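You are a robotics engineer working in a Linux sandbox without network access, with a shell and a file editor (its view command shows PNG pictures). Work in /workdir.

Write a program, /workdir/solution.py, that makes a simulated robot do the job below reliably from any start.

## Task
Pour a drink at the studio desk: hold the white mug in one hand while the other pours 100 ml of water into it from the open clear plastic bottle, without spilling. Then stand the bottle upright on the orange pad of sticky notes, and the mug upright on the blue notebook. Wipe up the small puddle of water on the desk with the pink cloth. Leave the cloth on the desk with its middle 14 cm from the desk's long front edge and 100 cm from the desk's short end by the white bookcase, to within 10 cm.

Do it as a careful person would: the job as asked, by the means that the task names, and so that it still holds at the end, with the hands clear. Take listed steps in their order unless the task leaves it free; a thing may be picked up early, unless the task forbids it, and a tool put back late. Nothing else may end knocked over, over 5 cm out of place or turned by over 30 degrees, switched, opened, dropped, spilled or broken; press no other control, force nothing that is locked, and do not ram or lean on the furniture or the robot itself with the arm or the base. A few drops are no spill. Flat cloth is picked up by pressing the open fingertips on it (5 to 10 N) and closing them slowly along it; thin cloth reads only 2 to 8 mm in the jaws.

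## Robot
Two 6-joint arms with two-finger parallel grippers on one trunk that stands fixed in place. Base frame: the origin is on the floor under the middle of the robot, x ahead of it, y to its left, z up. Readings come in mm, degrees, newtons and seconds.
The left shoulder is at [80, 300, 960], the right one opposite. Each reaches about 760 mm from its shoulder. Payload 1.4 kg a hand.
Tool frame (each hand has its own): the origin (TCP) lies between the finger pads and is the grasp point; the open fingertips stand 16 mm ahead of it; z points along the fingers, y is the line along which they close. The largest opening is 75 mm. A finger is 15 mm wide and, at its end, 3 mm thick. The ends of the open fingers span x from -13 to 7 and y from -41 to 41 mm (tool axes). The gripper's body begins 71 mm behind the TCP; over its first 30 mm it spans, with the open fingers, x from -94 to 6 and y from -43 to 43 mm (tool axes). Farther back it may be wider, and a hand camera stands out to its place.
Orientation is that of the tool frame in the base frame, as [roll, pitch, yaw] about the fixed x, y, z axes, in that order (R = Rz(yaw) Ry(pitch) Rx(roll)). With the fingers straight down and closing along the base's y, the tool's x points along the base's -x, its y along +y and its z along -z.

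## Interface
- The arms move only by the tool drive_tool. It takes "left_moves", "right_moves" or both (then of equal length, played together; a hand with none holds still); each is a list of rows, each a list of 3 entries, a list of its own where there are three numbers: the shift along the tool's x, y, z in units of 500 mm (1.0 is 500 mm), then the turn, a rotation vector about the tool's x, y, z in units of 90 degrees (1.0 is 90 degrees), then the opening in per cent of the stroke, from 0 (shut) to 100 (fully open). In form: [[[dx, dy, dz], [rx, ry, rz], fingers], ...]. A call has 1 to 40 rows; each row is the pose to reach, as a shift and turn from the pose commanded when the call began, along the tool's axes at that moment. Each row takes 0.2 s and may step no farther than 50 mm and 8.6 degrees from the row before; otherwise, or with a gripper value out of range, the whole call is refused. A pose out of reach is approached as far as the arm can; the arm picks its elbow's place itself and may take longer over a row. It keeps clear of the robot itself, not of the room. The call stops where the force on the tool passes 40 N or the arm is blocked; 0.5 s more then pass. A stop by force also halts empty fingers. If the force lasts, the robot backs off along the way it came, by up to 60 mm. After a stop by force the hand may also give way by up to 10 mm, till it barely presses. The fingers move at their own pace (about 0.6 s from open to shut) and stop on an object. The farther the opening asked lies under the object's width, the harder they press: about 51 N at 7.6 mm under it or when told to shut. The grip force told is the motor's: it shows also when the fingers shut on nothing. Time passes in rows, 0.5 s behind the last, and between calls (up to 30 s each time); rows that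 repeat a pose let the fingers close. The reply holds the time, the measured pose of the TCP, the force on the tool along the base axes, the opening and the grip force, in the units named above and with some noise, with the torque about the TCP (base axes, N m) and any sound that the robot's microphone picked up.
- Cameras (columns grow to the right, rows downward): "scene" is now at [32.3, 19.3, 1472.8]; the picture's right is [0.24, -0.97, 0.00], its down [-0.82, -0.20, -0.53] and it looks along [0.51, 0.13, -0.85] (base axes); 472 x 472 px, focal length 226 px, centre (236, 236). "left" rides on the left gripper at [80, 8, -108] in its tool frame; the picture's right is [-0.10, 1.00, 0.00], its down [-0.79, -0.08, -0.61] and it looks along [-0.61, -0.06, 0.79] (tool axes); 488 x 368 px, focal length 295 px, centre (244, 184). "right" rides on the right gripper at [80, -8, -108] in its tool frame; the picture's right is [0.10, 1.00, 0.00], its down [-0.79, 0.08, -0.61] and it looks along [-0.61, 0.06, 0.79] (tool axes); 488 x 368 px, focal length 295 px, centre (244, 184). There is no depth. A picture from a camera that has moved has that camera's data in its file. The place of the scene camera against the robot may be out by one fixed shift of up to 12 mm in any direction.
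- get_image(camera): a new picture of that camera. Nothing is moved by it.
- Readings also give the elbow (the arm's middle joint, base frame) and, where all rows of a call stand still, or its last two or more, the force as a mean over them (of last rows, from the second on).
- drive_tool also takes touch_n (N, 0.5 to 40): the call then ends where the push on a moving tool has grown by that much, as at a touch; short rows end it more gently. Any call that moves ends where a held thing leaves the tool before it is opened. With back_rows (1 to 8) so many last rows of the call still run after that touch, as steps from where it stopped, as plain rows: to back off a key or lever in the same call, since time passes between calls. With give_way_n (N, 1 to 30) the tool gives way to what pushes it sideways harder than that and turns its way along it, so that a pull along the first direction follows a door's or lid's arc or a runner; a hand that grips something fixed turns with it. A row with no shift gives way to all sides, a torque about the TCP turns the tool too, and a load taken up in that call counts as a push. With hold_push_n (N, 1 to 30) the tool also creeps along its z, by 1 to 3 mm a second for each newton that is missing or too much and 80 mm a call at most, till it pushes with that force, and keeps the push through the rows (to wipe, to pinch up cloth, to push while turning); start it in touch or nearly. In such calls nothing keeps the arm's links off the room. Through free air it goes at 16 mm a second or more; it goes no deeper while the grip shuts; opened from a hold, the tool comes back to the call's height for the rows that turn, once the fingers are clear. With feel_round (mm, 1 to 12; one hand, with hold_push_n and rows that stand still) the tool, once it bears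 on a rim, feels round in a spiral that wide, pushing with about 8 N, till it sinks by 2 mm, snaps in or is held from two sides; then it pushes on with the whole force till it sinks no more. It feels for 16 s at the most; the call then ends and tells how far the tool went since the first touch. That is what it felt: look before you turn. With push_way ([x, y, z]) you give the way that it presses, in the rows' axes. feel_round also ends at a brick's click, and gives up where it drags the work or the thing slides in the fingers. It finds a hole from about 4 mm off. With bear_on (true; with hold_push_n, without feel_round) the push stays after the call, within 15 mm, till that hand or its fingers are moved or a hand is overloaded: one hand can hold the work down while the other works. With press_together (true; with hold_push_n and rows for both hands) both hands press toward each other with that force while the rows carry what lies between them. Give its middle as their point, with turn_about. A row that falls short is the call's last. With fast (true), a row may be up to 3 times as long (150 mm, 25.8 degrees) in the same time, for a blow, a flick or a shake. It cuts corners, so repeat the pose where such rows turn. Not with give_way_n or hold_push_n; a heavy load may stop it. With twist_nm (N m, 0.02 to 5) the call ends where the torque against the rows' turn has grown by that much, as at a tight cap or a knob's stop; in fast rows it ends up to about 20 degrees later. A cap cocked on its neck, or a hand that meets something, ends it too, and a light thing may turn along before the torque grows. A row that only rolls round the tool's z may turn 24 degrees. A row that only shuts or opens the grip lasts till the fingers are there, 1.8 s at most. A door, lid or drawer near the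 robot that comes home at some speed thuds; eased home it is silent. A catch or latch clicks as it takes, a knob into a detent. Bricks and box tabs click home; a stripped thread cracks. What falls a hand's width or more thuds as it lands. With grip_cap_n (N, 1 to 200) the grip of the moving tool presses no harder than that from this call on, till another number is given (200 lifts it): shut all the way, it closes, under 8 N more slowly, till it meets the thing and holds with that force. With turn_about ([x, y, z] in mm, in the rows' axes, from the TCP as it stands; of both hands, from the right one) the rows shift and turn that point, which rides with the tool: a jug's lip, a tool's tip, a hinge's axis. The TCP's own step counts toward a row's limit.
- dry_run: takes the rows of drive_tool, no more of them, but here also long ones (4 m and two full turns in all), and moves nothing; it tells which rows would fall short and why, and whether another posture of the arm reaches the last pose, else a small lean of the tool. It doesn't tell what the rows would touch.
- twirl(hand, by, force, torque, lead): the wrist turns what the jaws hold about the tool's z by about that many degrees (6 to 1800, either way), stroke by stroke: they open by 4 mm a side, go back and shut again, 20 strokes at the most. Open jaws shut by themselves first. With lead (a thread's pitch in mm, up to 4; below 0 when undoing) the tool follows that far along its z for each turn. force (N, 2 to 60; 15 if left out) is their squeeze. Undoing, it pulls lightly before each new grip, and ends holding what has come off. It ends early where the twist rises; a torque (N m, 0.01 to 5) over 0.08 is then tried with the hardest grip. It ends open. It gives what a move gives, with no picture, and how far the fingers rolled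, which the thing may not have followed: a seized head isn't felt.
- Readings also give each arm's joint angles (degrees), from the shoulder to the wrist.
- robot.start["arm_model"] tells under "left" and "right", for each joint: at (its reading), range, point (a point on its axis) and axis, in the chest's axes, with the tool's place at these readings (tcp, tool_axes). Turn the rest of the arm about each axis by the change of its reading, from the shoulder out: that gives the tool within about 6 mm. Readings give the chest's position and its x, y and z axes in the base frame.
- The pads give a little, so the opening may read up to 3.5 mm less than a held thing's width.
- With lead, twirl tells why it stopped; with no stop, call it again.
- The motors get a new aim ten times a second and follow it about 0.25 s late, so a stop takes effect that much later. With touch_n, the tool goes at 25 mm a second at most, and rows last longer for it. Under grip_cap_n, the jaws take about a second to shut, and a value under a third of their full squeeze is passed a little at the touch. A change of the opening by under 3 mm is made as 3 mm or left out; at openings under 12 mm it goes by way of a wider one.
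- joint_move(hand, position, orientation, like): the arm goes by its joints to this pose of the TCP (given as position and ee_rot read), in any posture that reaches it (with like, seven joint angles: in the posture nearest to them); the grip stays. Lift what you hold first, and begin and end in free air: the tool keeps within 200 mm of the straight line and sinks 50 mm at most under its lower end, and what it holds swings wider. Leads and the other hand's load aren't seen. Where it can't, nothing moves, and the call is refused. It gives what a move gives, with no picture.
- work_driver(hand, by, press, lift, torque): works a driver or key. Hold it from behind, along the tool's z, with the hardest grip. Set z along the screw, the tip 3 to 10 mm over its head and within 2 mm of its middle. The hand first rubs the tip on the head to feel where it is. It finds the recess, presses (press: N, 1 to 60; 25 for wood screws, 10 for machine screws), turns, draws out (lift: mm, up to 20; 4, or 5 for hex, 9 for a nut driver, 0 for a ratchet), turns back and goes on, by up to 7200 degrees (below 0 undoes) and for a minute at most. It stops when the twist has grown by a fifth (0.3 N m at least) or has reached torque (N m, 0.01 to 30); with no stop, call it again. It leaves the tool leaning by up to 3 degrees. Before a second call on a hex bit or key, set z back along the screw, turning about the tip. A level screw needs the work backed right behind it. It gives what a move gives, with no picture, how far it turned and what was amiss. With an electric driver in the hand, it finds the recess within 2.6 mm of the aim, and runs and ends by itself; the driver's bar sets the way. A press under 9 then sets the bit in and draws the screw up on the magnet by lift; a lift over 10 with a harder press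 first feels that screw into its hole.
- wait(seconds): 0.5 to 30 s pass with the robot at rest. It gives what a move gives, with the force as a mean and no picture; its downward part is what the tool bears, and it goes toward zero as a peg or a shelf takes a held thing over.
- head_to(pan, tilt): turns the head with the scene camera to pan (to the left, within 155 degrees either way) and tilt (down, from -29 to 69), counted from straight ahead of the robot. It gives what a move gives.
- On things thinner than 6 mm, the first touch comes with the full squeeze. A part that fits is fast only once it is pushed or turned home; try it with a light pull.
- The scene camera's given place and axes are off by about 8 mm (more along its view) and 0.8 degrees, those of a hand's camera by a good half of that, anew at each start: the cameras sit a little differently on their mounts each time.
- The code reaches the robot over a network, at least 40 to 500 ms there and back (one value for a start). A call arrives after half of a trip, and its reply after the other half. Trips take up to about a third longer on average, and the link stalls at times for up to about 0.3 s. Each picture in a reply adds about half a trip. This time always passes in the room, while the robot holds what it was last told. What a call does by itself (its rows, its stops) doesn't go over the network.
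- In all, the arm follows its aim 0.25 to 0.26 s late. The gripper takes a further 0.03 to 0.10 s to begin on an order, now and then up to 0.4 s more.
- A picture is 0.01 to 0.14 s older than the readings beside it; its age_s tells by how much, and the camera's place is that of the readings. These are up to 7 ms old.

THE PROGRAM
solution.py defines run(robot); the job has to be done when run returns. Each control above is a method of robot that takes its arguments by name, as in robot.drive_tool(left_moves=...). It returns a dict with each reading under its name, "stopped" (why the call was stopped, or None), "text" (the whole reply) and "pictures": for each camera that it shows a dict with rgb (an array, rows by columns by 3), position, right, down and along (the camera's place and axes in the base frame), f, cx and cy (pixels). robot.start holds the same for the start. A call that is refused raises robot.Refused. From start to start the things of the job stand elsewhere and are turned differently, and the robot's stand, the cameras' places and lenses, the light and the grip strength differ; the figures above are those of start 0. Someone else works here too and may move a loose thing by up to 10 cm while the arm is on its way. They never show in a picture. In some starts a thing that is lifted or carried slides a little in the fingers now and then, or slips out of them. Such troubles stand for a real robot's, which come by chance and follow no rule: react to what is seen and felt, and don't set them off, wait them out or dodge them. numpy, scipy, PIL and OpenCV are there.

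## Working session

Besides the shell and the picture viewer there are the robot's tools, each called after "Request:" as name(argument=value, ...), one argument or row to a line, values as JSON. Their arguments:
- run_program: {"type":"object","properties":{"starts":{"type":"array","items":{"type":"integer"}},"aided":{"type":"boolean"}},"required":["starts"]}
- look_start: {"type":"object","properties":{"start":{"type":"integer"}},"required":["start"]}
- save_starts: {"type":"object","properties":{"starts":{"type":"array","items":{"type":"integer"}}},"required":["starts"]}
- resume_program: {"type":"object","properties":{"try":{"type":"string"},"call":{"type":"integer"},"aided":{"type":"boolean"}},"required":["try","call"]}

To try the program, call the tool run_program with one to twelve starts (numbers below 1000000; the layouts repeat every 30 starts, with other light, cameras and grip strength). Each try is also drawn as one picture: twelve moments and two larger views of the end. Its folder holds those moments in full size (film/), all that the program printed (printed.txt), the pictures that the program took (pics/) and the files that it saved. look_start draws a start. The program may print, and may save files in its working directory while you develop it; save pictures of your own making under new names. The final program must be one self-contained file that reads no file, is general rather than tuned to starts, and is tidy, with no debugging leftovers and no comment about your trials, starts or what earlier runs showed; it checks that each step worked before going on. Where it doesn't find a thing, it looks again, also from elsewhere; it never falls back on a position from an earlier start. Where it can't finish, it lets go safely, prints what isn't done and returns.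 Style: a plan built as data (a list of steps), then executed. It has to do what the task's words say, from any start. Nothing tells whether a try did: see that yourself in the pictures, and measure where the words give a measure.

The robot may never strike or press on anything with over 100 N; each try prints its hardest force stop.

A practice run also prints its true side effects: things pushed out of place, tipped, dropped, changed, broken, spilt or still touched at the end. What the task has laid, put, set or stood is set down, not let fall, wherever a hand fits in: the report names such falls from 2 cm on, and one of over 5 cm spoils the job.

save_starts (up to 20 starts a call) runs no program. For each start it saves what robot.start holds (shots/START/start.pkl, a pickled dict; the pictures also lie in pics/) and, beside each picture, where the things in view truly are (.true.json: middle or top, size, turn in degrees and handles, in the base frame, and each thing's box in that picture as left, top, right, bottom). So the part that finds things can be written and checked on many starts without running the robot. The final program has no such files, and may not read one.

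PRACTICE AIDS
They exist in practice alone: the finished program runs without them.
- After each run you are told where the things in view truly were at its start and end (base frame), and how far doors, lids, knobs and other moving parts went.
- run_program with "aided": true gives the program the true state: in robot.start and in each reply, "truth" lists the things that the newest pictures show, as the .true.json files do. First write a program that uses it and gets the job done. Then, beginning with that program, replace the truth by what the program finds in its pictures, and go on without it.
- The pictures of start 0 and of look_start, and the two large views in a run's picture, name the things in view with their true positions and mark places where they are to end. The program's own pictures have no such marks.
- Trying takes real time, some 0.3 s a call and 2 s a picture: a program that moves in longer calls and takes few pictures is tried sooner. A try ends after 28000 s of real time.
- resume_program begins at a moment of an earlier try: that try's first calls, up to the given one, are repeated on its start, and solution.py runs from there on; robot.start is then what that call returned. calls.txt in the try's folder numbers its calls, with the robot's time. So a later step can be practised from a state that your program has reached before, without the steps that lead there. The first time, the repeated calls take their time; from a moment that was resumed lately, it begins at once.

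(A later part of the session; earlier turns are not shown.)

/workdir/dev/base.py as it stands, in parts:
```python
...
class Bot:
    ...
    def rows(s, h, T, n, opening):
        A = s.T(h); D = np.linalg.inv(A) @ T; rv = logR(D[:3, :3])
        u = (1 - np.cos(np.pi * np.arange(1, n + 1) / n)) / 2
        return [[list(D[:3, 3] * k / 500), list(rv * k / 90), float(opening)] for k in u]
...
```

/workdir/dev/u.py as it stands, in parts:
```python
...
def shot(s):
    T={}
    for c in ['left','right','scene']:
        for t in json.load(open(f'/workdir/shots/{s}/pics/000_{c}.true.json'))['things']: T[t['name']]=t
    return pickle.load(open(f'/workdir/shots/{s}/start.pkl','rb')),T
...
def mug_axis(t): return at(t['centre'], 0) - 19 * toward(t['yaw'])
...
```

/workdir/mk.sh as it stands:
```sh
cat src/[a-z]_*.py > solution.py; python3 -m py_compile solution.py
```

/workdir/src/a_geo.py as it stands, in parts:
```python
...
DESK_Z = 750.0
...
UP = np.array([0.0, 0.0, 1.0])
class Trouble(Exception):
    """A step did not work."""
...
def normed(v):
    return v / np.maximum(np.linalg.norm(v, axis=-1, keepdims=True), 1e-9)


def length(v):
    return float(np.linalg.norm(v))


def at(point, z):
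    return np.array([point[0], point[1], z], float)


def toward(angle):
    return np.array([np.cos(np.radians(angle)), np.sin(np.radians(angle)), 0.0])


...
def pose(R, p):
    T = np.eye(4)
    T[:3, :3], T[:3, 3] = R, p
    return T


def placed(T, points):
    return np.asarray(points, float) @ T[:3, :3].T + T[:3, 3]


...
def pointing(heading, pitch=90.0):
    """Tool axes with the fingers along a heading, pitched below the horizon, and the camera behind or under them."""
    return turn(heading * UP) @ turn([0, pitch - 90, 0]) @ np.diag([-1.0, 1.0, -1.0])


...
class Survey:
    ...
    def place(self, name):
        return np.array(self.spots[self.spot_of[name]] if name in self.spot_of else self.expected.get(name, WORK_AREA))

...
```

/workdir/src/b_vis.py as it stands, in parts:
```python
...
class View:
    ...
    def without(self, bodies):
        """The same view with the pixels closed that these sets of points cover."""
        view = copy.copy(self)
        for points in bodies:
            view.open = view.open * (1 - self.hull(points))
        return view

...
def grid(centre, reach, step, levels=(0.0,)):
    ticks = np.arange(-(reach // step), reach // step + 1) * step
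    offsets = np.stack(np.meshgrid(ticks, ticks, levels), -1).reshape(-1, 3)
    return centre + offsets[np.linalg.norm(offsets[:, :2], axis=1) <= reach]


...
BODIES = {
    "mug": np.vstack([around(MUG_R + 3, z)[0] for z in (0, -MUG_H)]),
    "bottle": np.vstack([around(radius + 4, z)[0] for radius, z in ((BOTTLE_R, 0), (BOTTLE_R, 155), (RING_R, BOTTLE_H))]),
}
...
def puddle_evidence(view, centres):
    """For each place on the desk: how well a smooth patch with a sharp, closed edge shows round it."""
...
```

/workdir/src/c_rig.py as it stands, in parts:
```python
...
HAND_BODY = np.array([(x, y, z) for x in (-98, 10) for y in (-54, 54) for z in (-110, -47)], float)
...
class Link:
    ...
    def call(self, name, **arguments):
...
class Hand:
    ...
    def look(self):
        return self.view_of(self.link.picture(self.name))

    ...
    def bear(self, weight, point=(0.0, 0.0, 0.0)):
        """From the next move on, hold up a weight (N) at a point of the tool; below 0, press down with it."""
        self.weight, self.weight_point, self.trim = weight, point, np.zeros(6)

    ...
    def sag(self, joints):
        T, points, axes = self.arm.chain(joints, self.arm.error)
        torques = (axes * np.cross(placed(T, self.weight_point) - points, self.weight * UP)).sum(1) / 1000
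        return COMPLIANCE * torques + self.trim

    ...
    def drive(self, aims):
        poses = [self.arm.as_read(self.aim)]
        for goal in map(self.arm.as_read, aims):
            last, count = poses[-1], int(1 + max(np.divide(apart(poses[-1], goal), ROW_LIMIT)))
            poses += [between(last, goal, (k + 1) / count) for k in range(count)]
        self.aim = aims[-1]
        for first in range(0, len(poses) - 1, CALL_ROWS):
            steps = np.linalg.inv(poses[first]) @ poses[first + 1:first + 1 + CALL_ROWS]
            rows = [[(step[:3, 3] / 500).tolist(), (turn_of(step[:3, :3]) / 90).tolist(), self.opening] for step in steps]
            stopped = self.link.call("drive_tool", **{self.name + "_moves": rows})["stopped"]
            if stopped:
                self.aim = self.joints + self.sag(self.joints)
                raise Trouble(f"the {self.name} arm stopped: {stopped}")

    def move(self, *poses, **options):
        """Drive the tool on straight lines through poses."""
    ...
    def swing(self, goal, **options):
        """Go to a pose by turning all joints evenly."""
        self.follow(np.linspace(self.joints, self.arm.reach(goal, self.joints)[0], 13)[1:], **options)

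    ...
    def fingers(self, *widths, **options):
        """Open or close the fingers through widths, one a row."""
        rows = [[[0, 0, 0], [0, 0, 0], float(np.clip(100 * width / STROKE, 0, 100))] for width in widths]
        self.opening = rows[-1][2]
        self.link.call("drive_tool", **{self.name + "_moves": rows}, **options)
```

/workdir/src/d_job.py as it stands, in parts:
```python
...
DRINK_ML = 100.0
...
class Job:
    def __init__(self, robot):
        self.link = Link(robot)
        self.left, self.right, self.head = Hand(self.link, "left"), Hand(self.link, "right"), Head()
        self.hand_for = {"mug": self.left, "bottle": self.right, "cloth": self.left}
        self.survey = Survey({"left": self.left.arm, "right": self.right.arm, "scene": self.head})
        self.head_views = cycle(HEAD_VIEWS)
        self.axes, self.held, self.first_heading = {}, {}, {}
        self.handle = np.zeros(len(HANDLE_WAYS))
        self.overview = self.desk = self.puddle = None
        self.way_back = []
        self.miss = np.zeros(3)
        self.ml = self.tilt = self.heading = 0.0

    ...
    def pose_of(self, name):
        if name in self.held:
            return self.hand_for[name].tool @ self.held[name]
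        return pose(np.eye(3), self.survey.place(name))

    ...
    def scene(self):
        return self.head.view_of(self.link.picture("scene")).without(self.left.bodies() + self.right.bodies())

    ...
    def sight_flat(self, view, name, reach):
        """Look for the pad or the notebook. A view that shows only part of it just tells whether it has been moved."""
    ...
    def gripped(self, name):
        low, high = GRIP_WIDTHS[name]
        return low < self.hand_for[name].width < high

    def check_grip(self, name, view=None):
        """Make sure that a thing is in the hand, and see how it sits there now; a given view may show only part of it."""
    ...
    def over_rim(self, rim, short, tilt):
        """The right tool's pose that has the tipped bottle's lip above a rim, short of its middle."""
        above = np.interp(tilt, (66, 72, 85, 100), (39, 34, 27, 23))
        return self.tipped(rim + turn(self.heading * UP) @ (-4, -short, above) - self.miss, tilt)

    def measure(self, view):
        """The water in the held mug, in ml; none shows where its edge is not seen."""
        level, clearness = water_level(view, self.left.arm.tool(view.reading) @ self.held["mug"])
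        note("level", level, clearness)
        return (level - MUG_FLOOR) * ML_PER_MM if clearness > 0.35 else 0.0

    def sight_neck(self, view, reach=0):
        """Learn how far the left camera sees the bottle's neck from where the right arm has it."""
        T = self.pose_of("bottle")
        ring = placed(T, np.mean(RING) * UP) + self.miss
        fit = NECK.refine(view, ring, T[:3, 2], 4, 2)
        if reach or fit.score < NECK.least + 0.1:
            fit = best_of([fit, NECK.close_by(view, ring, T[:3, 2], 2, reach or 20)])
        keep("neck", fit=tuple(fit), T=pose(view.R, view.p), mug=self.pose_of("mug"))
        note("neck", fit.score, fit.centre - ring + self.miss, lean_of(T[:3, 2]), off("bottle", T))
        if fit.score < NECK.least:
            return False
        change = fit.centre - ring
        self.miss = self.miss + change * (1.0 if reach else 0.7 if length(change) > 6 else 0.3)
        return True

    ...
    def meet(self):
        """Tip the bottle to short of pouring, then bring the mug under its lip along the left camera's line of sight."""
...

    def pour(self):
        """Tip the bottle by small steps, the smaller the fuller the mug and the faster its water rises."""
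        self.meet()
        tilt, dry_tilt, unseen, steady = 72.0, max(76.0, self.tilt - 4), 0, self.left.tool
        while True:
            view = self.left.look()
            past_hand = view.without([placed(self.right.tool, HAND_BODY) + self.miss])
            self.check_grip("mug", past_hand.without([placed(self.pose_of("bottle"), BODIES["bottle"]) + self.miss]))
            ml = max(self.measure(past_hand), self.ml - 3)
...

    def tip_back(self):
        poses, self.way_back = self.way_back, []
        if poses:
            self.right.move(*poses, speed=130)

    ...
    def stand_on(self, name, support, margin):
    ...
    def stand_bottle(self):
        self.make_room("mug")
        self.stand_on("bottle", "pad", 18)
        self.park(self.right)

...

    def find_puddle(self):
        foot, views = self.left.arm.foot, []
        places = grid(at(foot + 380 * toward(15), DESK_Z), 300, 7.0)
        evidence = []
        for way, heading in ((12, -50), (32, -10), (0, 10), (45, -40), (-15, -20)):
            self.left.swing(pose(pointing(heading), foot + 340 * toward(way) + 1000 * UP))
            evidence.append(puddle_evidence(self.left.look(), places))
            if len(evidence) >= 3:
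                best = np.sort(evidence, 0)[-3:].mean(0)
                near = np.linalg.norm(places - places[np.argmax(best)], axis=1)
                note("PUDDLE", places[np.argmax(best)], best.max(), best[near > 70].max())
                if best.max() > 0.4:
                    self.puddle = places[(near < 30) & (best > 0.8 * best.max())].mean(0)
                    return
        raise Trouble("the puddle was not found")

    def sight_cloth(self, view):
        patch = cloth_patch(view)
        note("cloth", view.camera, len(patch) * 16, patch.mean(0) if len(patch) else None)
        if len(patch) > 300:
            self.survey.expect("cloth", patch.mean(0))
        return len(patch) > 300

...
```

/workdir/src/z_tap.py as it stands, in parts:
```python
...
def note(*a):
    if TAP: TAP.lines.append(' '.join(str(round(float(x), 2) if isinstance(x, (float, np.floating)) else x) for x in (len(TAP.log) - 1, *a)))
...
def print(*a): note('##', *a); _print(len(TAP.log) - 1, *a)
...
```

View /workdir/v/m.png

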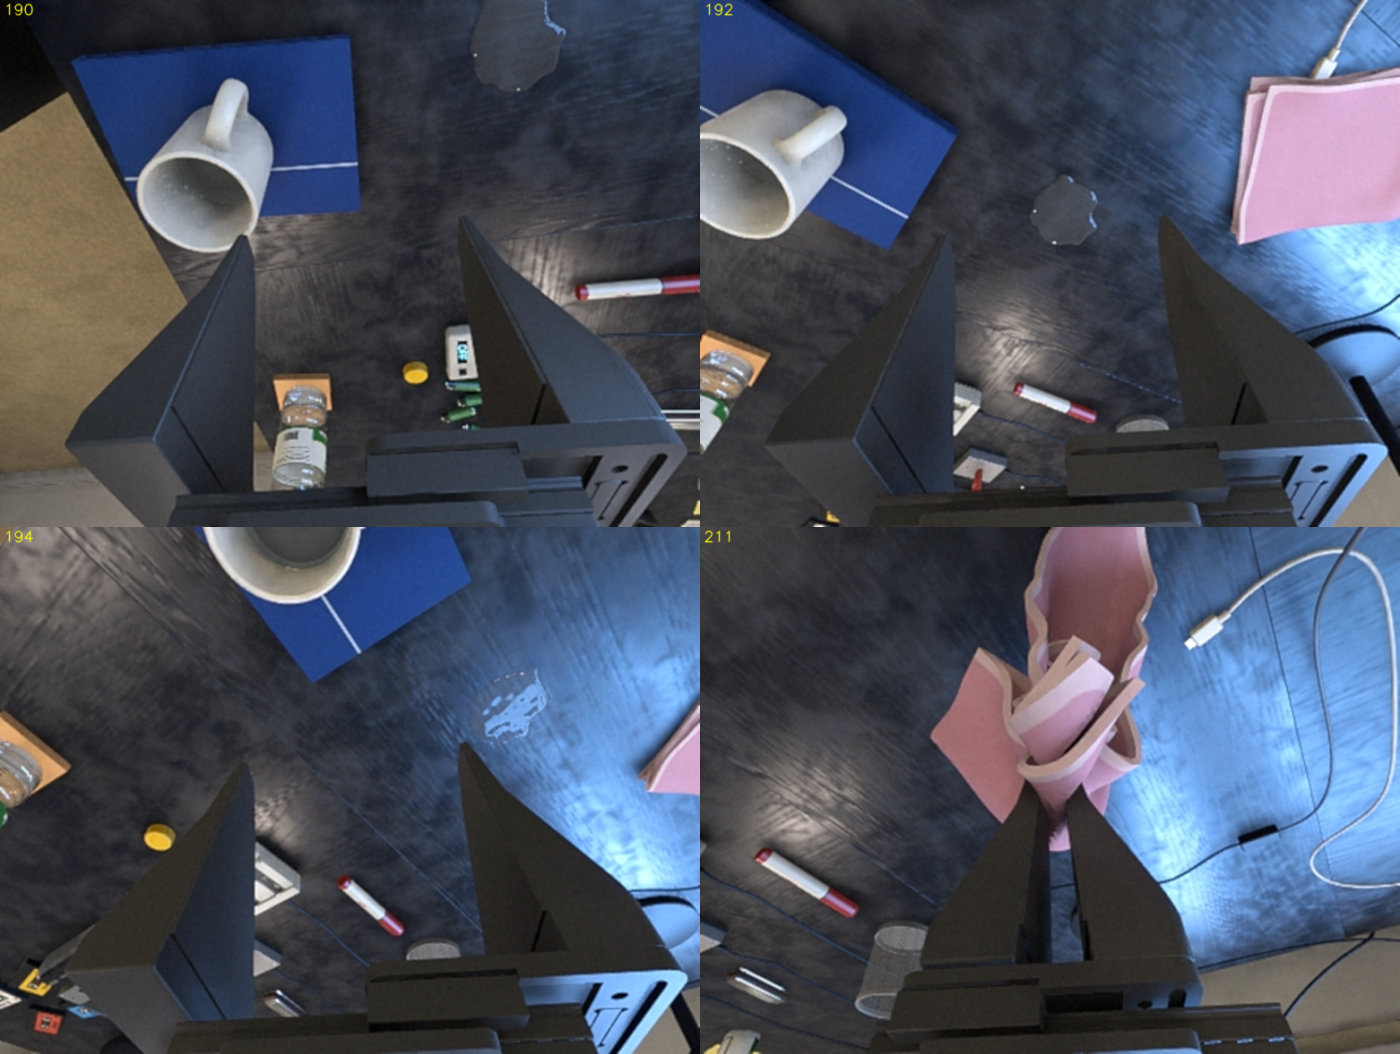

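```bash
cd /workdir; python3 - <<'E'
p='src/c_rig.py'; s=open(p).read()
s=s.replace('''            if stopped:
                self.aim = self.joints + self.sag(self.joints)
''','''            if stopped:
                if "left the tool" in stopped:
                    self.bear(0.0)
                self.aim = self.joints + self.sag(self.joints)
''')
s=s.replace('''        self.link.call("drive_tool", **{self.name + "_moves": rows}, **options)''','''        if self.link.call("drive_tool", **{self.name + "_moves": rows}, **options)["stopped"]:
            self.aim = self.joints
            self.link.call("drive_tool", **{self.name + "_moves": rows[-1:] * 4})''')
open(p,'w').write(s)

p='src/d_job.py'; s=open(p).read()
s=s.replace('''        self.miss = self.miss + change * (1.0 if reach else 0.7 if length(change) > 6 else 0.3)
''','''        self.miss = self.miss + change * (1.0 if reach else 0.6 if length(change) > 3.5 else 0.0)
''')
a=s.index('    def pour(self)'); b=s.index('    def tip_back')
s=s[:a]+'''    def hold_tilt(self, tilt, seconds):
        """Hold the bottle over the mug at a tilt; then read the water and see where the neck is."""
        pushed = at((self.left.tool - self.steady)[:2, 3], 0)
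        if length(pushed) > 10 or not self.gripped("bottle") or tilt > 104:
            raise Trouble("the bottle does not pour as it should")
        self.right.move(self.over_rim(self.pose_of("mug")[:3, 3] - pushed, 15, tilt), speed=60)
        self.link.call("wait", seconds=seconds)
        view = self.left.look()
        past_hand = view.without([placed(self.right.tool, HAND_BODY) + self.miss])
        self.check_grip("mug", past_hand.without([placed(self.pose_of("bottle"), BODIES["bottle"]) + self.miss]))
        self.ml = self.measure(past_hand) or self.ml
        note("POUR", tilt, self.ml, self.link.reply["clock"], pushed)
        return view

    def let_flow(self, tilt):
        """Tip by small steps, the smaller the fuller the mug and the faster its water rises, till it reads full."""
        unseen = 0
        while True:
            before = self.ml
            view = self.hold_tilt(tilt, 0.6)
            self.tilt, rise = max(self.tilt, tilt), self.ml - before
            if self.ml + rise / 2 > DRINK_ML:
                return tilt
            unseen = 0 if self.sight_neck(view) else unseen + 1
            if unseen > 2:
                raise Trouble("the bottle's neck is no longer seen over the mug")
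            if not unseen:
                tilt += np.clip((DRINK_ML - self.ml - 2 * rise) / 40, 0.2 * (rise < 2), 1.5 if tilt < 80 and not self.ml else 1)

    def pour(self):
        """Running water reads too high, so each reading of full is checked with the bottle tipped back a little."""
        self.meet()
        self.steady, tilt = self.left.tool, 72.0
        while self.ml and tilt < self.tilt - 5:
            tilt += 2
            self.sight_neck(self.hold_tilt(tilt, 0.5))
        while self.ml < DRINK_ML - 3.5:
            tilt = self.let_flow(tilt)
            self.hold_tilt(tilt - 3.5, 2.0)
        self.right.move(self.way_back.pop(0), speed=120)
        self.right.move(self.way_back.pop(0), self.way_back[0], speed=100)
        self.sight_flat(self.scene(), "pad", 130)
        self.tip_back()
        self.check_grip("mug")
        self.ml = self.measure(self.left.look()) or self.ml
        note("POURED", self.ml)
        if self.ml < DRINK_ML - 7:
            raise Trouble(f"the mug holds only {self.ml:.0f} ml")

'''+s[b:]
s=s.replace("self.overview = self.desk = self.puddle = None","self.overview = self.desk = self.steady = self.puddle = None")
s=s.replace('self.stand_on("bottle", "pad", 18)','self.stand_on("bottle", "pad", 14)')
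a=s.index('    def find_puddle'); b=s.index('    def sight_cloth')
s=s[:a]+'''    def find_puddle(self):
        """Water shows faintly, so look from several sides, and again at the likeliest place."""
        hand = self.left
        places = grid(at(hand.arm.foot + 380 * toward(15), DESK_Z), 300, 7.0)
        evidence, likeliest = [], None
        for way, heading in ((18, -50), (32, -10), (0, 10), (None, -30), (None, -65), (45, -40), (-15, -20), (None, 10)):
            over = hand.arm.foot + 340 * toward(way) if way is not None else likeliest - 60 * toward(heading)
            outward = at(over - hand.arm.foot, 0)
            hand.swing(pose(pointing(heading), hand.arm.foot + np.clip(length(outward), 250, 370) * normed(outward) + 1000 * UP))
            evidence.append(puddle_evidence(hand.look(), places))
            best = np.sort(evidence, 0)[-3:].mean(0)
            likeliest = places[np.argmax(best)]
            near = np.linalg.norm(places - likeliest, axis=1)
            if len(evidence) >= 3: note("PUDDLE", likeliest, best.max(), best[near > 70].max())
            if len(evidence) >= 3 and best.max() > max(0.33, best[near > 70].max() + 0.3 - 0.035 * len(evidence)):
                self.puddle = places[(near < 30) & (best > 0.8 * best.max())].mean(0)
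                return
        raise Trouble("the puddle was not found")

'''+s[b:]
open(p,'w').write(s)
E
sh mk.sh; python3 - <<'E'
exec(open('/workdir/dev/u.py').read())
for s in range(30):
    st,T=shot(s); d=T.get('desk side leaf'); o=np.array(d['top'] if 'top' in d else d['centre']) if d else None
    g=lambda n:(np.round(at(T[n]['centre'],0)[:2]).astype(int)) if n in T else None
    m=mug_axis(T['mug']); b=at(T['water bottle']['centre'],0); p=at(T['sticky notes']['centre'],0); n=at(T['blue notebook']['centre'],0)
    L=np.array([60,300,0]);R=np.array([60,-300,0])
    print(s,'mugR',round(length(m-L)),'botR',round(length(b-R)),'padR',round(length(p-R)),'nbR',round(length(n-L)),'m-b',round(length(m-b)),'b-p',round(length(b-p)),'m-n',round(length(m-n)),end=' | ' if s%2==0 else '\n')
E
```

```text
0 mugR 519 botR 540 padR 618 nbR 277 m-b 182 b-p 215 m-n 243 | 1 mugR 507 botR 686 padR 589 nbR 310 m-b 191 b-p 125 m-n 210
2 mugR 518 botR 637 padR 755 nbR 276 m-b 144 b-p 247 m-n 280 | 3 mugR 509 botR 610 padR 763 nbR 301 m-b 217 b-p 209 m-n 208
4 mugR 456 botR 662 padR 729 nbR 351 m-b 216 b-p 185 m-n 204 | 5 mugR 480 botR 545 padR 665 nbR 273 m-b 204 b-p 228 m-n 218
6 mugR 530 botR 711 padR 567 nbR 342 m-b 251 b-p 152 m-n 230 | 7 mugR 574 botR 615 padR 515 nbR 284 m-b 141 b-p 146 m-n 304
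8 mugR 460 botR 529 padR 619 nbR 283 m-b 129 b-p 132 m-n 209 | 9 mugR 490 botR 505 padR 586 nbR 323 m-b 129 b-p 140 m-n 181
10 mugR 498 botR 560 padR 686 nbR 292 m-b 161 b-p 142 m-n 278 | 11 mugR 396 botR 601 padR 597 nbR 286 m-b 162 b-p 97 m-n 188
12 mugR 537 botR 596 padR 681 nbR 348 m-b 165 b-p 134 m-n 208 | 13 mugR 552 botR 519 padR 691 nbR 320 m-b 128 b-p 179 m-n 235
14 mugR 450 botR 521 padR 671 nbR 258 m-b 262 b-p 152 m-n 192 | 15 mugR 419 botR 663 padR 573 nbR 295 m-b 210 b-p 129 m-n 186
16 mugR 535 botR 561 padR 712 nbR 319 m-b 221 b-p 202 m-n 218 | 17 mugR 473 botR 623 padR 625 nbR 268 m-b 147 b-p 220 m-n 213
18 mugR 562 botR 579 padR 629 nbR 300 m-b 137 b-p 131 m-n 284 | 19 mugR 496 botR 636 padR 535 nbR 318 m-b 272 b-p 148 m-n 232
20 mugR 522 botR 733 padR 563 nbR 316 m-b 285 b-p 182 m-n 234 | 21 mugR 543 botR 732 padR 592 nbR 338 m-b 253 b-p 152 m-n 205
22 mugR 504 botR 711 padR 703 nbR 291 m-b 238 b-p 155 m-n 225 | 23 mugR 506 botR 536 padR 735 nbR 295 m-b 232 b-p 218 m-n 211
24 mugR 527 botR 551 padR 571 nbR 295 m-b 154 b-p 129 m-n 239 | 25 mugR 530 botR 562 padR 615 nbR 302 m-b 218 b-p 112 m-n 228
26 mugR 384 botR 657 padR 666 nbR 252 m-b 234 b-p 200 m-n 178 | 27 mugR 528 botR 584 padR 684 nbR 334 m-b 161 b-p 122 m-n 227
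28 mugR 490 botR 532 padR 619 nbR 297 m-b 220 b-p 134 m-n 205 | 29 mugR 496 botR 559 padR 669 nbR 265 m-b 186 b-p 126 m-n 240
```

```bash
cd /workdir && ls && cat mk.sh && wc -l src/*.py solution.py && cat src/d_job.py
```

```text
__pycache__
dev
mk.sh
pics
runs
shots
solution.py
src
start0
tab.py
v
cat src/[a-z]_*.py > solution.py; python3 -m py_compile solution.py
   245 src/a_geo.py
   451 src/b_vis.py
   179 src/c_rig.py
   686 src/d_job.py
    38 src/z_tap.py
  1599 solution.py
  3198 total


# ---------------------------------------------------------------- the job

DRINK_ML = 100.0
CLOTH_GOAL = (-1000.0, 140.0, 0.0)
ML_PER_MM = np.pi * MUG_INNER ** 2 / 1000
RIM_GRIP = np.array([6.0, 37.0, 9.0])
BOTTLE_GRIP_HEIGHT, BOTTLE_GRIP_DEPTH, BOTTLE_GRIP_PITCH, BOTTLE_GRIP_N = 108.0, 1.0, 10.0, 30.0
GRIP_WIDTHS = {"mug": (3.0, 16.0), "bottle": (50.0, 68.0), "cloth": (1.5, 40.0)}
WEIGHTS = {"mug": 3.0, "bottle": 3.3}
CARRY_Z = DESK_Z + 36
HEAD_VIEWS = [(0, 45), (-15, 48), (15, 50), (0, 55)]
TRIES = 6


class Job:
    def __init__(self, robot):
        self.link = Link(robot)
        self.left, self.right, self.head = Hand(self.link, "left"), Hand(self.link, "right"), Head()
        self.hand_for = {"mug": self.left, "bottle": self.right, "cloth": self.left}
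        self.survey = Survey({"left": self.left.arm, "right": self.right.arm, "scene": self.head})
        self.head_views = cycle(HEAD_VIEWS)
        self.axes, self.held, self.first_heading = {}, {}, {}
        self.handle = np.zeros(len(HANDLE_WAYS))
        self.overview = self.desk = self.steady = self.puddle = None
        self.way_back = []
        self.miss = np.zeros(3)
        self.ml = self.tilt = self.heading = 0.0

    # ------------------------------------------------------------ where things are

    def pose_of(self, name):
        if name in self.held:
            return self.hand_for[name].tool @ self.held[name]
        return pose(np.eye(3), self.survey.place(name))

    def beyond(self, name, place):
        """How far a place lies outside the edge of the pad or the notebook."""
        outside = np.abs((place - self.survey.place(name)) @ self.axes[name])[:2] - np.array(THINGS[name].size[:2]) / 2
        return length(np.maximum(outside, 0)) + min(outside.max(), 0)

    def footing(self, place):
        """The height of what lies under a place."""
        under = [THINGS[name].origin for name in ("pad", "notebook") if name in self.axes and self.beyond(name, place) < 0]
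        return DESK_Z + max(under, default=0.0)

    def clearance(self, points, names):
        """How near some points come to the mug or the bottle."""
        gaps = []
        for name in names:
            body = placed(self.pose_of(name), BODIES[name])
            middle = body.mean(0)
            aside = np.linalg.norm((points - middle)[:, :2], axis=1) - np.linalg.norm((body - middle)[:, :2], axis=1).max()
            gaps.append(np.maximum(aside, points[:, 2] - body[:, 2].max()).min())
        return min(gaps)

    def doubt(self, camera):
        if camera == "scene":
            return Doubt(2, 1)
        known = sum(seen.camera == camera for seen in self.survey.sightings)
        return Doubt(12, 4) if known == 0 else Doubt(6, 3) if known < 3 else Doubt(4, 2)

    def scene(self):
        return self.head.view_of(self.link.picture("scene")).without(self.left.bodies() + self.right.bodies())

    def sight(self, view, name, reach):
        """Look for a standing mug or bottle, and take it into the survey."""
        thing, near = THINGS[name], self.survey.place(name)
        fit = thing.find(view, at(near, self.footing(near) + thing.origin), reach, self.doubt(view.camera))
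        keep("sight", name=name, fit=tuple(fit), T=pose(view.R, view.p), camera=view.camera)
        if fit.score < thing.least:
            note("no", name, view.camera, fit.score)
            return False
        spot = self.survey.spot_of.get(name)
        level = self.footing(fit.centre) + thing.origin
        self.survey.add(name, view, fit.centre, fit.axes[:, 2], level, 30.0 if view.camera == "scene" else thing.lean)
        if name == "mug":
            self.handle = handle_evidence(view, fit.centre) + self.handle * (self.survey.spot_of[name] == spot)
        note(name, view.camera, fit.score, fit.centre - self.survey.place(name), self.survey.place(name)[:2], "NEW" * (self.survey.spot_of[name] != spot))
        return True

    def sight_flat(self, view, name, reach):
        """Look for the pad or the notebook. A view that shows only part of it just tells whether it has been moved."""
        thing, near = THINGS[name], at(self.survey.place(name), DESK_Z + THINGS[name].origin)
        view = view.without(placed(self.pose_of(other), body) for other, body in BODIES.items())
        fit = thing.find(view, near, reach, self.doubt(view.camera))
        keep("sight", name=name, fit=tuple(fit), T=pose(view.R, view.p), camera=view.camera)
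        note(name, view.camera, fit.score, fit.centre - near)
        if fit.score < thing.least:
            return False
        if fit.score > thing.least + 0.35 and not self.held:
            self.survey.add(name, view, fit.centre, UP, near[2], thing.lean)
        elif name not in self.axes or (fit.score > thing.least + 0.15 and length(fit.centre - near) > 18):
            self.survey.expect(name, at(fit.centre, near[2]))
        else:
            return True
        self.axes[name] = fit.axes
        return True

    def park(self, hand):
        way = 25 if hand is self.left else -35
        hand.swing(pose(pointing(way), hand.arm.foot + 300 * toward(way) + 1000 * UP))

    def lookout(self, name, aside=0.0):
        """A pose high over the desk from which the camera of the hand that takes a thing sees it."""
        foot, place = self.hand_for[name].arm.foot, at(self.survey.place(name), 0)
        way = bearing(place - foot)
        back, pitch = (170, 60) if name == "bottle" else (90, 75)
        return pose(pointing(way + aside, pitch), at(place - max(back, length(place - foot) - 430) * toward(way + aside), 1010))

    def locate(self, name):
        """Find the mug or the bottle with its hand's camera; failing that, by way of the scene camera."""
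        hand = self.hand_for[name]
        for aside in (0, 20, -20):
            hand.swing(self.lookout(name, aside))
            view = hand.look()
            if self.sight(view, name, 130):
                return view
            self.park(hand)
            self.sight(self.scene(), name, 400)
        raise Trouble(f"the {name} was not found")

    def look_round(self):
        self.park(self.left)
        self.park(self.right)
        pan, tilt = next(self.head_views)
        self.link.call("head_to", pan=pan, tilt=tilt)
        self.overview = self.link.picture("scene")
        if find_desk(self.head.view_of(self.overview))[1] < 0.35:
            raise Trouble("the edges of the desk were not found")
        for name, sight in (("mug", self.sight), ("bottle", self.sight), ("pad", self.sight_flat), ("notebook", self.sight_flat)):
            if not sight(self.head.view_of(self.overview), name, 450):
                raise Trouble(f"the {name} was not found")

    def learn_hand(self, name, others):
        """Find a hand's fingers against its camera, and its arm's errors from a few looks at things."""
        hand = self.hand_for[name]
        pictures = [self.link.picture(hand.name)]
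        for aside in (-25, 25, 0):
            hand.swing(self.lookout(name, aside))
            pictures.append(self.link.picture(hand.name))
        shift, score = fit_fingers([View(picture, camera_pose(picture), hand.name, None) for picture in pictures], hand.given_mount)
        if score < 0.25:
            raise Trouble(f"the {hand.name} fingers were not made out")
        hand.mount = shifted(hand.given_mount, -shift)
        found = 0
        for picture in pictures[1:]:
            found += self.sight(hand.view_of(picture), name, 130)
            for other in others:
                (self.sight if other in BODIES else self.sight_flat)(hand.view_of(picture), other, 35)
        note("LEARN", hand.name, shift, score, hand.arm.error)
        if found < 2:
            self.locate(name)
            raise Trouble(f"the {name} was seen too seldom")

    def learn_hands(self):
        self.learn_hand("bottle", ("mug", "pad"))
        self.park(self.right)
        self.learn_hand("mug", ("bottle",))
        self.desk = find_desk(self.head.view_of(self.overview))[0]

    # ------------------------------------------------------------ holding mug and bottle

    def holding(self, name, foot, heading):
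        """The tool's pose that holds the mug or the bottle upright with its foot at a place."""
        return pose(turn(heading * UP), foot + THINGS[name].origin * UP) @ np.linalg.inv(self.held[name])

    def heading_of(self, name):
        return bearing(self.pose_of(name)[:3, 0])

    def gripped(self, name):
        low, high = GRIP_WIDTHS[name]
        return low < self.hand_for[name].width < high

    def check_grip(self, name, view=None):
        """Make sure that a thing is in the hand, and see how it sits there now; a given view may show only part of it."""
        hand, thing = self.hand_for[name], THINGS[name]
        if not self.gripped(name):
            raise Trouble(f"the {name} is not in the hand")
        gain = 0.08 if view or name == "bottle" else 0.0
        view = view or hand.look()
        tool = hand.arm.tool(view.reading)
        T = tool @ self.held[name]
        fit = thing.refine(view, T[:3, 3], T[:3, 2], (2.5, 1.5, 3) if name == "bottle" else 4, 2.5)
        if name == "bottle" or fit.score < 0.5:
            fit = best_of([fit, thing.in_jaws(view, T[:3, 3], T[:3, 2])])
        if name == "mug" and fit.score < 0.45:
            fit = best_of([fit, thing.close_by(view, T[:3, 3], T[:3, 2], 8, 22)])
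        keep("sight", name=name, fit=tuple(fit), T=pose(view.R, view.p), camera=hand.name)
        seen = pose(upright(fit.axes[:, 2]).T @ upright(T[:3, 2]) @ T[:3, :3], fit.centre)
        note("held", name, fit.score, (np.linalg.inv(tool) @ seen)[:3, 3], apart(T, seen)[1], hand.width, off(name, T))
        if fit.score > max(thing.least - 0.08, thing.score(view, T[:3, 3], T[:3, 2]) + gain):
            self.held[name] = np.linalg.inv(tool) @ seen

    def bear(self, name):
        poured = self.ml / 100 * (1 if name == "mug" else -1)
        self.hand_for[name].bear(WEIGHTS[name] + poured, placed(self.held[name], (50 - THINGS[name].origin) * UP))

    def lift(self, name):
        """Take the weight of a thing that has just been gripped, and raise it."""
        hand, foot = self.hand_for[name], self.survey.place(name) - THINGS[name].origin * UP
        self.check_grip(name)
        self.first_heading[name] = self.heading_of(name)
        self.bear(name)
        hand.way_out = []
        raised = shifted(hand.tool, max(CARRY_Z - foot[2], 20) * UP)
        inward = next((back for back in range(0, 30, 5) if hand.arm.can_reach(shifted(raised, back * normed(at(hand.arm.foot - foot, 0))))), 30)
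        hand.settle(shifted(raised, inward * normed(at(hand.arm.foot - foot, 0))), within=4, speed=70)
        self.check_grip(name)

    def carry(self, name, place, heading, z=CARRY_Z):
        self.hand_for[name].settle(self.holding(name, at(place, z), heading), within=4, speed=130)
        self.check_grip(name)

    def stand(self, name, place):
        """Lower a thing that hangs over a place, let the place take its weight, and leave it."""
        hand, heading = self.hand_for[name], self.heading_of(name)
        foot = at(place, self.footing(place))
        hand.settle(self.holding(name, foot + 10 * UP, heading), speed=60)
        down = self.holding(name, foot - UP, heading)
        hand.move(down, speed=25, touching=True)
        hand.bear(0.0)
        hand.move(down, speed=25, touching=True)
        note("down", name, hand.tool[:3, 3] - down[:3, 3], self.link.reply[hand.name + "_ft_force"])
        if name == "mug" and self.ml: final_note(self)
        self.release(name)

    def release(self, name):
        hand, T = self.hand_for[name], self.pose_of(name)
        self.survey.expect(name, at(T[:3, 3], self.footing(T[:3, 3]) + (THINGS[name].origin if name in THINGS else 0)))
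        del self.held[name]
        hand.relax()
        hand.fingers(*np.linspace(hand.width + 5, STROKE, 5), STROKE, STROKE)
        if name == "bottle":
            back = -toward(bearing(T[:3, 0]))
            hand.way_out = [shifted(hand.tool, 20 * back + 10 * UP), shifted(hand.tool, 70 * back + 20 * UP), self.bottle_pose(25, 130, 40)]
        else:
            hand.way_out = [backed(hand.tool, 50), hand.downward(at(backed(hand.tool, 50)[:3, 3], 960), bearing(T[:3, 0]))]
        hand.back_out()

    def put_back(self, name):
        place = self.survey.place(name)
        self.carry(name, place, self.first_heading[name])
        self.stand(name, place)

    def make_room(self, name):
        """Carry the mug or the bottle, if it is held, to hang over the place where it is to end."""
        if name == "mug" and name in self.held:
            self.carry(name, self.survey.place("notebook"), self.mug_heading(), CARRY_Z + 4)
        elif name in self.held:
            place = self.survey.place("pad")
            self.carry(name, place, bearing(place - self.right.arm.foot))

    # ------------------------------------------------------------ taking the mug

    def rim_pose(self, wall, pitch):
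        return pose(pointing(wall - 90, pitch), self.survey.place("mug") + pointing(wall - 90) @ RIM_GRIP)

    def rim_grasp(self):
        """The steepest pinch on the rim that is in reach and clear; if it can, with the handle away from the pouring hand."""
        arm, handle = self.left.arm, HANDLE_WAYS[np.argmax(self.handle)]
        best = bearing(self.survey.place("mug") - arm.foot) + 145
        walls = [wall for wall in best + np.arange(-115, 50, 10) if abs(wrapped(handle - wall)) >= 50]
        walls.sort(key=lambda wall: abs(wall - best) + 3 * max(0, 50 - abs(wrapped(handle - wall - 168))))
        for pitch in range(90, 30, -5):
            for wall in walls:
                grasp = self.rim_pose(wall, pitch)
                if self.clearance(placed(grasp, HAND_HULL), ["bottle"]) > 15 and arm.can_reach(shifted(grasp, 15 * UP)):
                    return wall, pitch
        raise Trouble("the mug is out of reach")

    def pinch_mug(self):
        hand = self.left
        self.locate("mug")
        wall, pitch = self.rim_grasp()
        note("GRASP", wall, pitch, HANDLE_WAYS[np.argmax(self.handle)])
        hand.way_out = [hand.downward(at(backed(self.rim_pose(wall, pitch), 60)[:3, 3], 985), wall - 90)]
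        hand.swing(hand.way_out[0])
        for back in (60, 45, 45):
            rim = self.survey.place("mug")
            hand.settle(backed(self.rim_pose(wall, pitch), back))
            if not self.sight(hand.look(), "mug", 130) or length(self.survey.place("mug") - rim) > 20:
                raise Trouble("the mug is no longer where it was")
            if back < 60 and length(self.survey.place("mug") - rim) < 3:
                break
< truncated lines 308-407 >
..., lean_of(T[:3, 2]), off("bottle", T))
        if fit.score < NECK.least:
            return False
        change = fit.centre - ring
        self.miss = self.miss + change * (1.0 if reach else 0.6 if length(change) > 3.5 else 0.0)
        return True

    def check_seat(self):
        """A bottle that has slid far in the fingers would bring the hand too near the mug, so it is taken anew."""
        neck, place = BOTTLE_H * UP, self.survey.place("bottle")
        meant = placed(np.linalg.inv(self.bottle_pose(BOTTLE_GRIP_PITCH)), place + neck)
        note("SEAT", placed(self.held["bottle"], neck) - meant)
        if length(placed(self.held["bottle"], neck) - meant) > 20:
            self.put_back("bottle")
            raise Trouble("the bottle has slid in the fingers")

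    def meet(self):
        """Tip the bottle to short of pouring, then bring the mug under its lip along the left camera's line of sight."""
        front = placed(self.desk, np.column_stack([np.arange(-1300, -700, 5.0), np.full(120, 140), np.zeros(120)]))
        spot = min(front, key=lambda place: abs(length(at(place, 0) - self.left.arm.foot) - 440))
        self.heading, self.miss = bearing(spot - self.right.arm.foot) - 8, np.zeros(3)
        side, rim = toward(self.heading + 90), at(spot, CARRY_Z + MUG_H)
        self.carry("bottle", spot - 200 * side, self.heading)
        self.check_seat()
        meeting = self.holding("mug", at(spot, CARRY_Z), self.heading - 15)
        sight = normed(rim - 36 * side + 40 * UP - (meeting @ self.left.mount)[:3, 3])
        self.carry("mug", spot - 80 * sight, self.heading - 15, CARRY_Z - 80 * sight[2])
        tipping = [self.tipped(rim - np.interp(tilt, (0, 60), (188, 62)) * side + np.interp(tilt, (0, 30, 60), (118, 100, 54)) * UP, tilt)
                   for tilt in np.linspace(0, 60, 13)]
        self.way_back = tipping[::-1]
        self.right.move(*tipping, self.over_rim(rim, 24, 68), speed=130)
        for back, short, tilt, reach in ((80, 24, 68, 42), (80, 22, 68, 12), (40, 18, 70, 0), (0, 15, 72, 0)):
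            self.right.settle(self.over_rim(rim, short, tilt), speed=60)
            self.left.settle(self.holding("mug", at(spot, CARRY_Z) - back * sight, self.heading - 15), within=3, speed=60)
            view = self.left.look()
            if not self.sight_neck(view.without([placed(self.pose_of("mug"), BODIES["mug"])]) if reach else view, reach):
                raise Trouble("the bottle's neck is not seen over the mug")
        self.way_back[:0] = [self.over_rim(rim, 15, 72), self.over_rim(rim + 6 * UP, 40, 66)]

    def hold_tilt(self, tilt, seconds):
        """Hold the bottle over the mug at a tilt; then read the water and see where the neck is."""
        pushed = at((self.left.tool - self.steady)[:2, 3], 0)
        if length(pushed) > 10 or not self.gripped("bottle") or tilt > 104:
            raise Trouble("the bottle does not pour as it should")
        self.right.move(self.over_rim(self.pose_of("mug")[:3, 3] - pushed, 15, tilt), speed=60)
        self.link.call("wait", seconds=seconds)
        view = self.left.look()
        past_hand = view.without([placed(self.right.tool, HAND_BODY) + self.miss])
        self.check_grip("mug", past_hand.without([placed(self.pose_of("bottle"), BODIES["bottle"]) + self.miss]))
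        self.ml = self.measure(past_hand) or self.ml
        note("POUR", tilt, self.ml, self.link.reply["clock"], pushed)
        return view

    def let_flow(self, tilt):
        """Tip by small steps, the smaller the fuller the mug and the faster its water rises, till it reads full."""
        unseen = 0
        while True:
            before = self.ml
            view = self.hold_tilt(tilt, 0.6)
            self.tilt, rise = max(self.tilt, tilt), self.ml - before
            if self.ml + rise / 2 > DRINK_ML:
                return tilt
            unseen = 0 if self.sight_neck(view) else unseen + 1
            if unseen > 2:
                raise Trouble("the bottle's neck is no longer seen over the mug")
            if not unseen:
                tilt += np.clip((DRINK_ML - self.ml - 2 * rise) / 40, 0.2 * (rise < 2), 1.5 if tilt < 80 and not self.ml else 1)

    def pour(self):
        """Running water reads too high, so each reading of full is checked with the bottle tipped back a little."""
        self.meet()
        self.steady, tilt = self.left.tool, 72.0
        while self.ml and tilt < self.tilt - 5:
            tilt += 2
            self.sight_neck(self.hold_tilt(tilt, 0.5))
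        while self.ml < DRINK_ML - 3.5:
            tilt = self.let_flow(tilt)
            self.hold_tilt(tilt - 3.5, 2.0)
        self.right.move(self.way_back.pop(0), speed=120)
        self.right.move(self.way_back.pop(0), self.way_back[0], speed=100)
        self.sight_flat(self.scene(), "pad", 130)
        self.tip_back()
        self.check_grip("mug")
        self.ml = self.measure(self.left.look()) or self.ml
        note("POURED", self.ml)
        if self.ml < DRINK_ML - 7:
            raise Trouble(f"the mug holds only {self.ml:.0f} ml")

    def tip_back(self):
        poses, self.way_back = self.way_back, []
        if poses:
            self.right.move(*poses, speed=130)

    # ------------------------------------------------------------ standing them in their places

    def stand_on(self, name, support, margin):
        hand = self.hand_for[name]
        for _ in range(3):
            place = self.survey.place(support)
            self.make_room(name)
            self.sight_flat(self.scene() if name == "bottle" else hand.look(), support, 130)
            if length(self.survey.place(support) - place) < 5:
                break
        self.stand(name, self.survey.place(support))
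        self.sight_flat(self.locate(name), support, 130)
        note("STOOD", name, self.beyond(support, self.survey.place(name)))
        if self.beyond(support, self.survey.place(name)) > -margin:
            raise Trouble(f"the {name} does not stand well on the {support}")

    def stand_bottle(self):
        self.make_room("mug")
        self.stand_on("bottle", "pad", 14)
        self.park(self.right)

    def stand_mug(self):
        self.stand_on("mug", "notebook", MUG_R)

    # ------------------------------------------------------------ the cloth

    def find_puddle(self):
        """Water shows faintly, so look from several sides, and again at the likeliest place."""
        hand = self.left
        places = grid(at(hand.arm.foot + 380 * toward(15), DESK_Z), 300, 7.0)
        evidence, likeliest = [], None
        for way, heading in ((18, -50), (32, -10), (0, 10), (None, -30), (None, -65), (45, -40), (-15, -20), (None, 10)):
            over = hand.arm.foot + 340 * toward(way) if way is not None else likeliest - 60 * toward(heading)
            outward = at(over - hand.arm.foot, 0)
            hand.swing(pose(pointing(heading), hand.arm.foot + np.clip(length(outward), 250, 370) * normed(outward) + 1000 * UP))
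            evidence.append(puddle_evidence(hand.look(), places))
            best = np.sort(evidence, 0)[-3:].mean(0)
            likeliest = places[np.argmax(best)]
            near = np.linalg.norm(places - likeliest, axis=1)
            if len(evidence) >= 3: note("PUDDLE", likeliest, best.max(), best[near > 70].max())
            if len(evidence) >= 3 and best.max() > max(0.33, best[near > 70].max() + 0.3 - 0.035 * len(evidence)):
                self.puddle = places[(near < 30) & (best > 0.8 * best.max())].mean(0)
                return
        raise Trouble("the puddle was not found")

    def sight_cloth(self, view):
        patch = cloth_patch(view)
        note("cloth", view.camera, len(patch) * 16, patch.mean(0) if len(patch) else None)
        if len(patch) > 300:
            self.survey.expect("cloth", patch.mean(0))
        return len(patch) > 300

    def locate_cloth(self):
        hand = self.left
        if "cloth" in self.survey.expected:
            hand.swing(self.lookout("cloth"))
            if self.sight_cloth(hand.look()):
                return
        for way in (35, 0, -35, 70):
            hand.swing(pose(pointing(way), hand.arm.foot + 330 * toward(way) + 1000 * UP))
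            if self.sight_cloth(hand.look()):
                return
        raise Trouble("the cloth was not found")

    def take_cloth(self):
        hand = self.left
        self.locate_cloth()
        for height, short in ((150, 60), (45, 0), (45, 0)):
            middle = self.survey.place("cloth")
            heading = bearing(middle - hand.arm.foot)
            spot = at(middle - np.clip(length(at(middle, 0) - hand.arm.foot) - 520, 0, 40) * toward(heading), self.footing(middle))
            hand.way_out = [hand.downward(at(spot - 60 * toward(heading), 960), heading)]
            hand.move(hand.downward(spot - short * toward(heading) + height * UP, heading))
            if not self.sight_cloth(hand.look()) or length(self.survey.place("cloth") - middle) > 35:
                raise Trouble("the cloth is no longer where it was")
            if not short:
                break
            middle = self.survey.place("cloth")
        down = hand.downward(spot + 3 * UP, heading)
        hand.way_out.insert(0, shifted(down, 50 * UP))
        hand.move(down, speed=60, touching=True)
        hand.bear(-6.5, TIPS)
        hand.move(down, speed=60, touching=True)
        hand.fingers(*np.linspace(70, 0, 15), 0, 0, 0)
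        note("pinch", hand.width, placed(hand.tool, TIPS) - spot, self.link.reply["left_ft_force"])
        hand.bear(0.0)
        self.held["cloth"] = np.linalg.inv(hand.tool) @ pose(turn(heading * UP), middle)
        hand.way_out = []
        hand.move(shifted(down, 50 * UP), hand.downward(spot + 120 * UP, heading), speed=80, touching=True)
        self.check_cloth()

    def check_cloth(self):
        if not self.gripped("cloth"):
            raise Trouble("the cloth is not in the hand")

    def clear_heading(self, place):
        """The heading of the left hand that keeps it best off the mug and the bottle while it is down at a place."""
        def room(heading):
            points = placed(pose(pointing(heading), place + TIPS), HAND_HULL)
            return min(self.clearance(points, BODIES), 110) - 0.1 * abs(heading - straight)

        straight = bearing(place - self.left.arm.foot)
        return max(straight + np.arange(-90, 91, 10), key=room)

    def wipe(self):
        hand, heading = self.left, self.clear_heading(self.puddle)
        down = hand.downward(self.puddle + 7 * UP, heading)
        over = hand.downward(self.puddle + 120 * UP, heading)
        hand.move(over, speed=150)
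        self.check_cloth()
        hand.move(down, speed=100, touching=True)
        hand.bear(-4.0, TIPS)
        hand.move(*[shifted(down, min(33, angle / 10, (1380 - angle) / 10) * toward(angle)) for angle in range(0, 1381, 30)], speed=80, touching=True)
        note("wiped", hand.width, placed(hand.tool, TIPS) - self.puddle, self.link.reply["left_ft_force"])
        hand.bear(0.0)
        hand.move(over, speed=100, touching=True)
        self.check_cloth()
        heading = bearing(self.puddle - hand.arm.foot)
        hand.move(hand.downward(self.puddle + 130 * toward(heading + 90) - 30 * toward(heading) + 190 * UP, heading), speed=150)
        view = hand.look()
        left_over = puddle_evidence(view, grid(self.puddle, 25, 5.0)).max()
        note("LEFT", left_over)
        if left_over > 0.4:
            raise Trouble("the puddle is still there")

    def lay_cloth(self):
        hand, goal = self.left, placed(self.desk, CLOTH_GOAL)

        def room(place):
            return min(self.beyond("notebook", place), self.clearance(place[None], BODIES), 115) - 0.6 * length(place - goal)

        middle = max(grid(goal, 40, 10.0), key=room)
        heading = self.clear_heading(middle)
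        spot = middle - at(pointing(heading) @ self.held["cloth"][:3, 3], 0)
        hand.move(hand.downward(self.puddle + 200 * UP, heading), hand.downward(spot + 200 * UP, heading), speed=150)
        self.check_cloth()
        hand.move(hand.downward(spot + 70 * UP, heading), hand.downward(spot + 10 * UP, heading), speed=100, touching=True)
        self.release("cloth")
        self.locate_cloth()
        note("LAID", self.survey.place("cloth") - goal, goal, middle - goal)
        if length(self.survey.place("cloth") - goal) > 70:
            raise Trouble("the cloth lies too far from its place")
        self.park(hand)

    # ------------------------------------------------------------ carrying out steps

    def recover(self):
        """After a trouble: bottle upright, lost things given up, and empty hands open and away from things."""
        with suppress(Trouble):
            self.tip_back()
        for name in [name for name in self.held if not self.gripped(name)]:
            with suppress(Trouble):
                self.release(name)
        for hand in (self.left, self.right):
            if not any(self.hand_for[name] is hand for name in self.held):
                with suppress(Trouble):
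                    hand.bear(0.0)
                    hand.back_out()

    def carry_out(self, step):
        take = {"mug": self.take_mug, "bottle": self.take_bottle, "cloth": self.take_cloth}
        for _ in range(TRIES):
            try:
                for name in step.holds:
                    if name not in self.held:
                        take[name]()
                step.act(self)
                return True
            except Trouble as trouble:
                print(f"{step.what}: {trouble}")
                self.recover()
        return False

    def let_go(self):
        """Put what is still held back where it was taken."""
        for name in list(self.held):
            hand, place = self.hand_for[name], self.survey.place(name)
            with suppress(Trouble):
                if name == "cloth":
                    hand.move(*[hand.downward(at(place, DESK_Z + z), self.heading_of(name)) for z in (200, 10)], touching=True)
                    self.release(name)
                else:
                    self.put_back(name)
                self.park(hand)


Step = namedtuple("Step", "what holds act")

PLAN = [
    Step("look over the desk", (), Job.look_round),
    Step("check the arms against their cameras", (), Job.learn_hands),
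    Step("pour 100 ml into the mug", ("mug", "bottle"), Job.pour),
    Step("stand the bottle on the pad", ("bottle",), Job.stand_bottle),
    Step("stand the mug on the notebook", ("mug",), Job.stand_mug),
    Step("find the puddle", (), Job.find_puddle),
    Step("wipe up the puddle", ("cloth",), Job.wipe),
    Step("leave the cloth in its place", ("cloth",), Job.lay_cloth),
]


def run(robot):
    job = Job(robot)
    for number, step in enumerate(PLAN):
        if not job.carry_out(step):
            job.let_go()
            print("Not done: " + "; ".join(later.what for later in PLAN[number:]))
            return
    print(f"Done; the mug holds about {job.ml:.0f} ml.")
```

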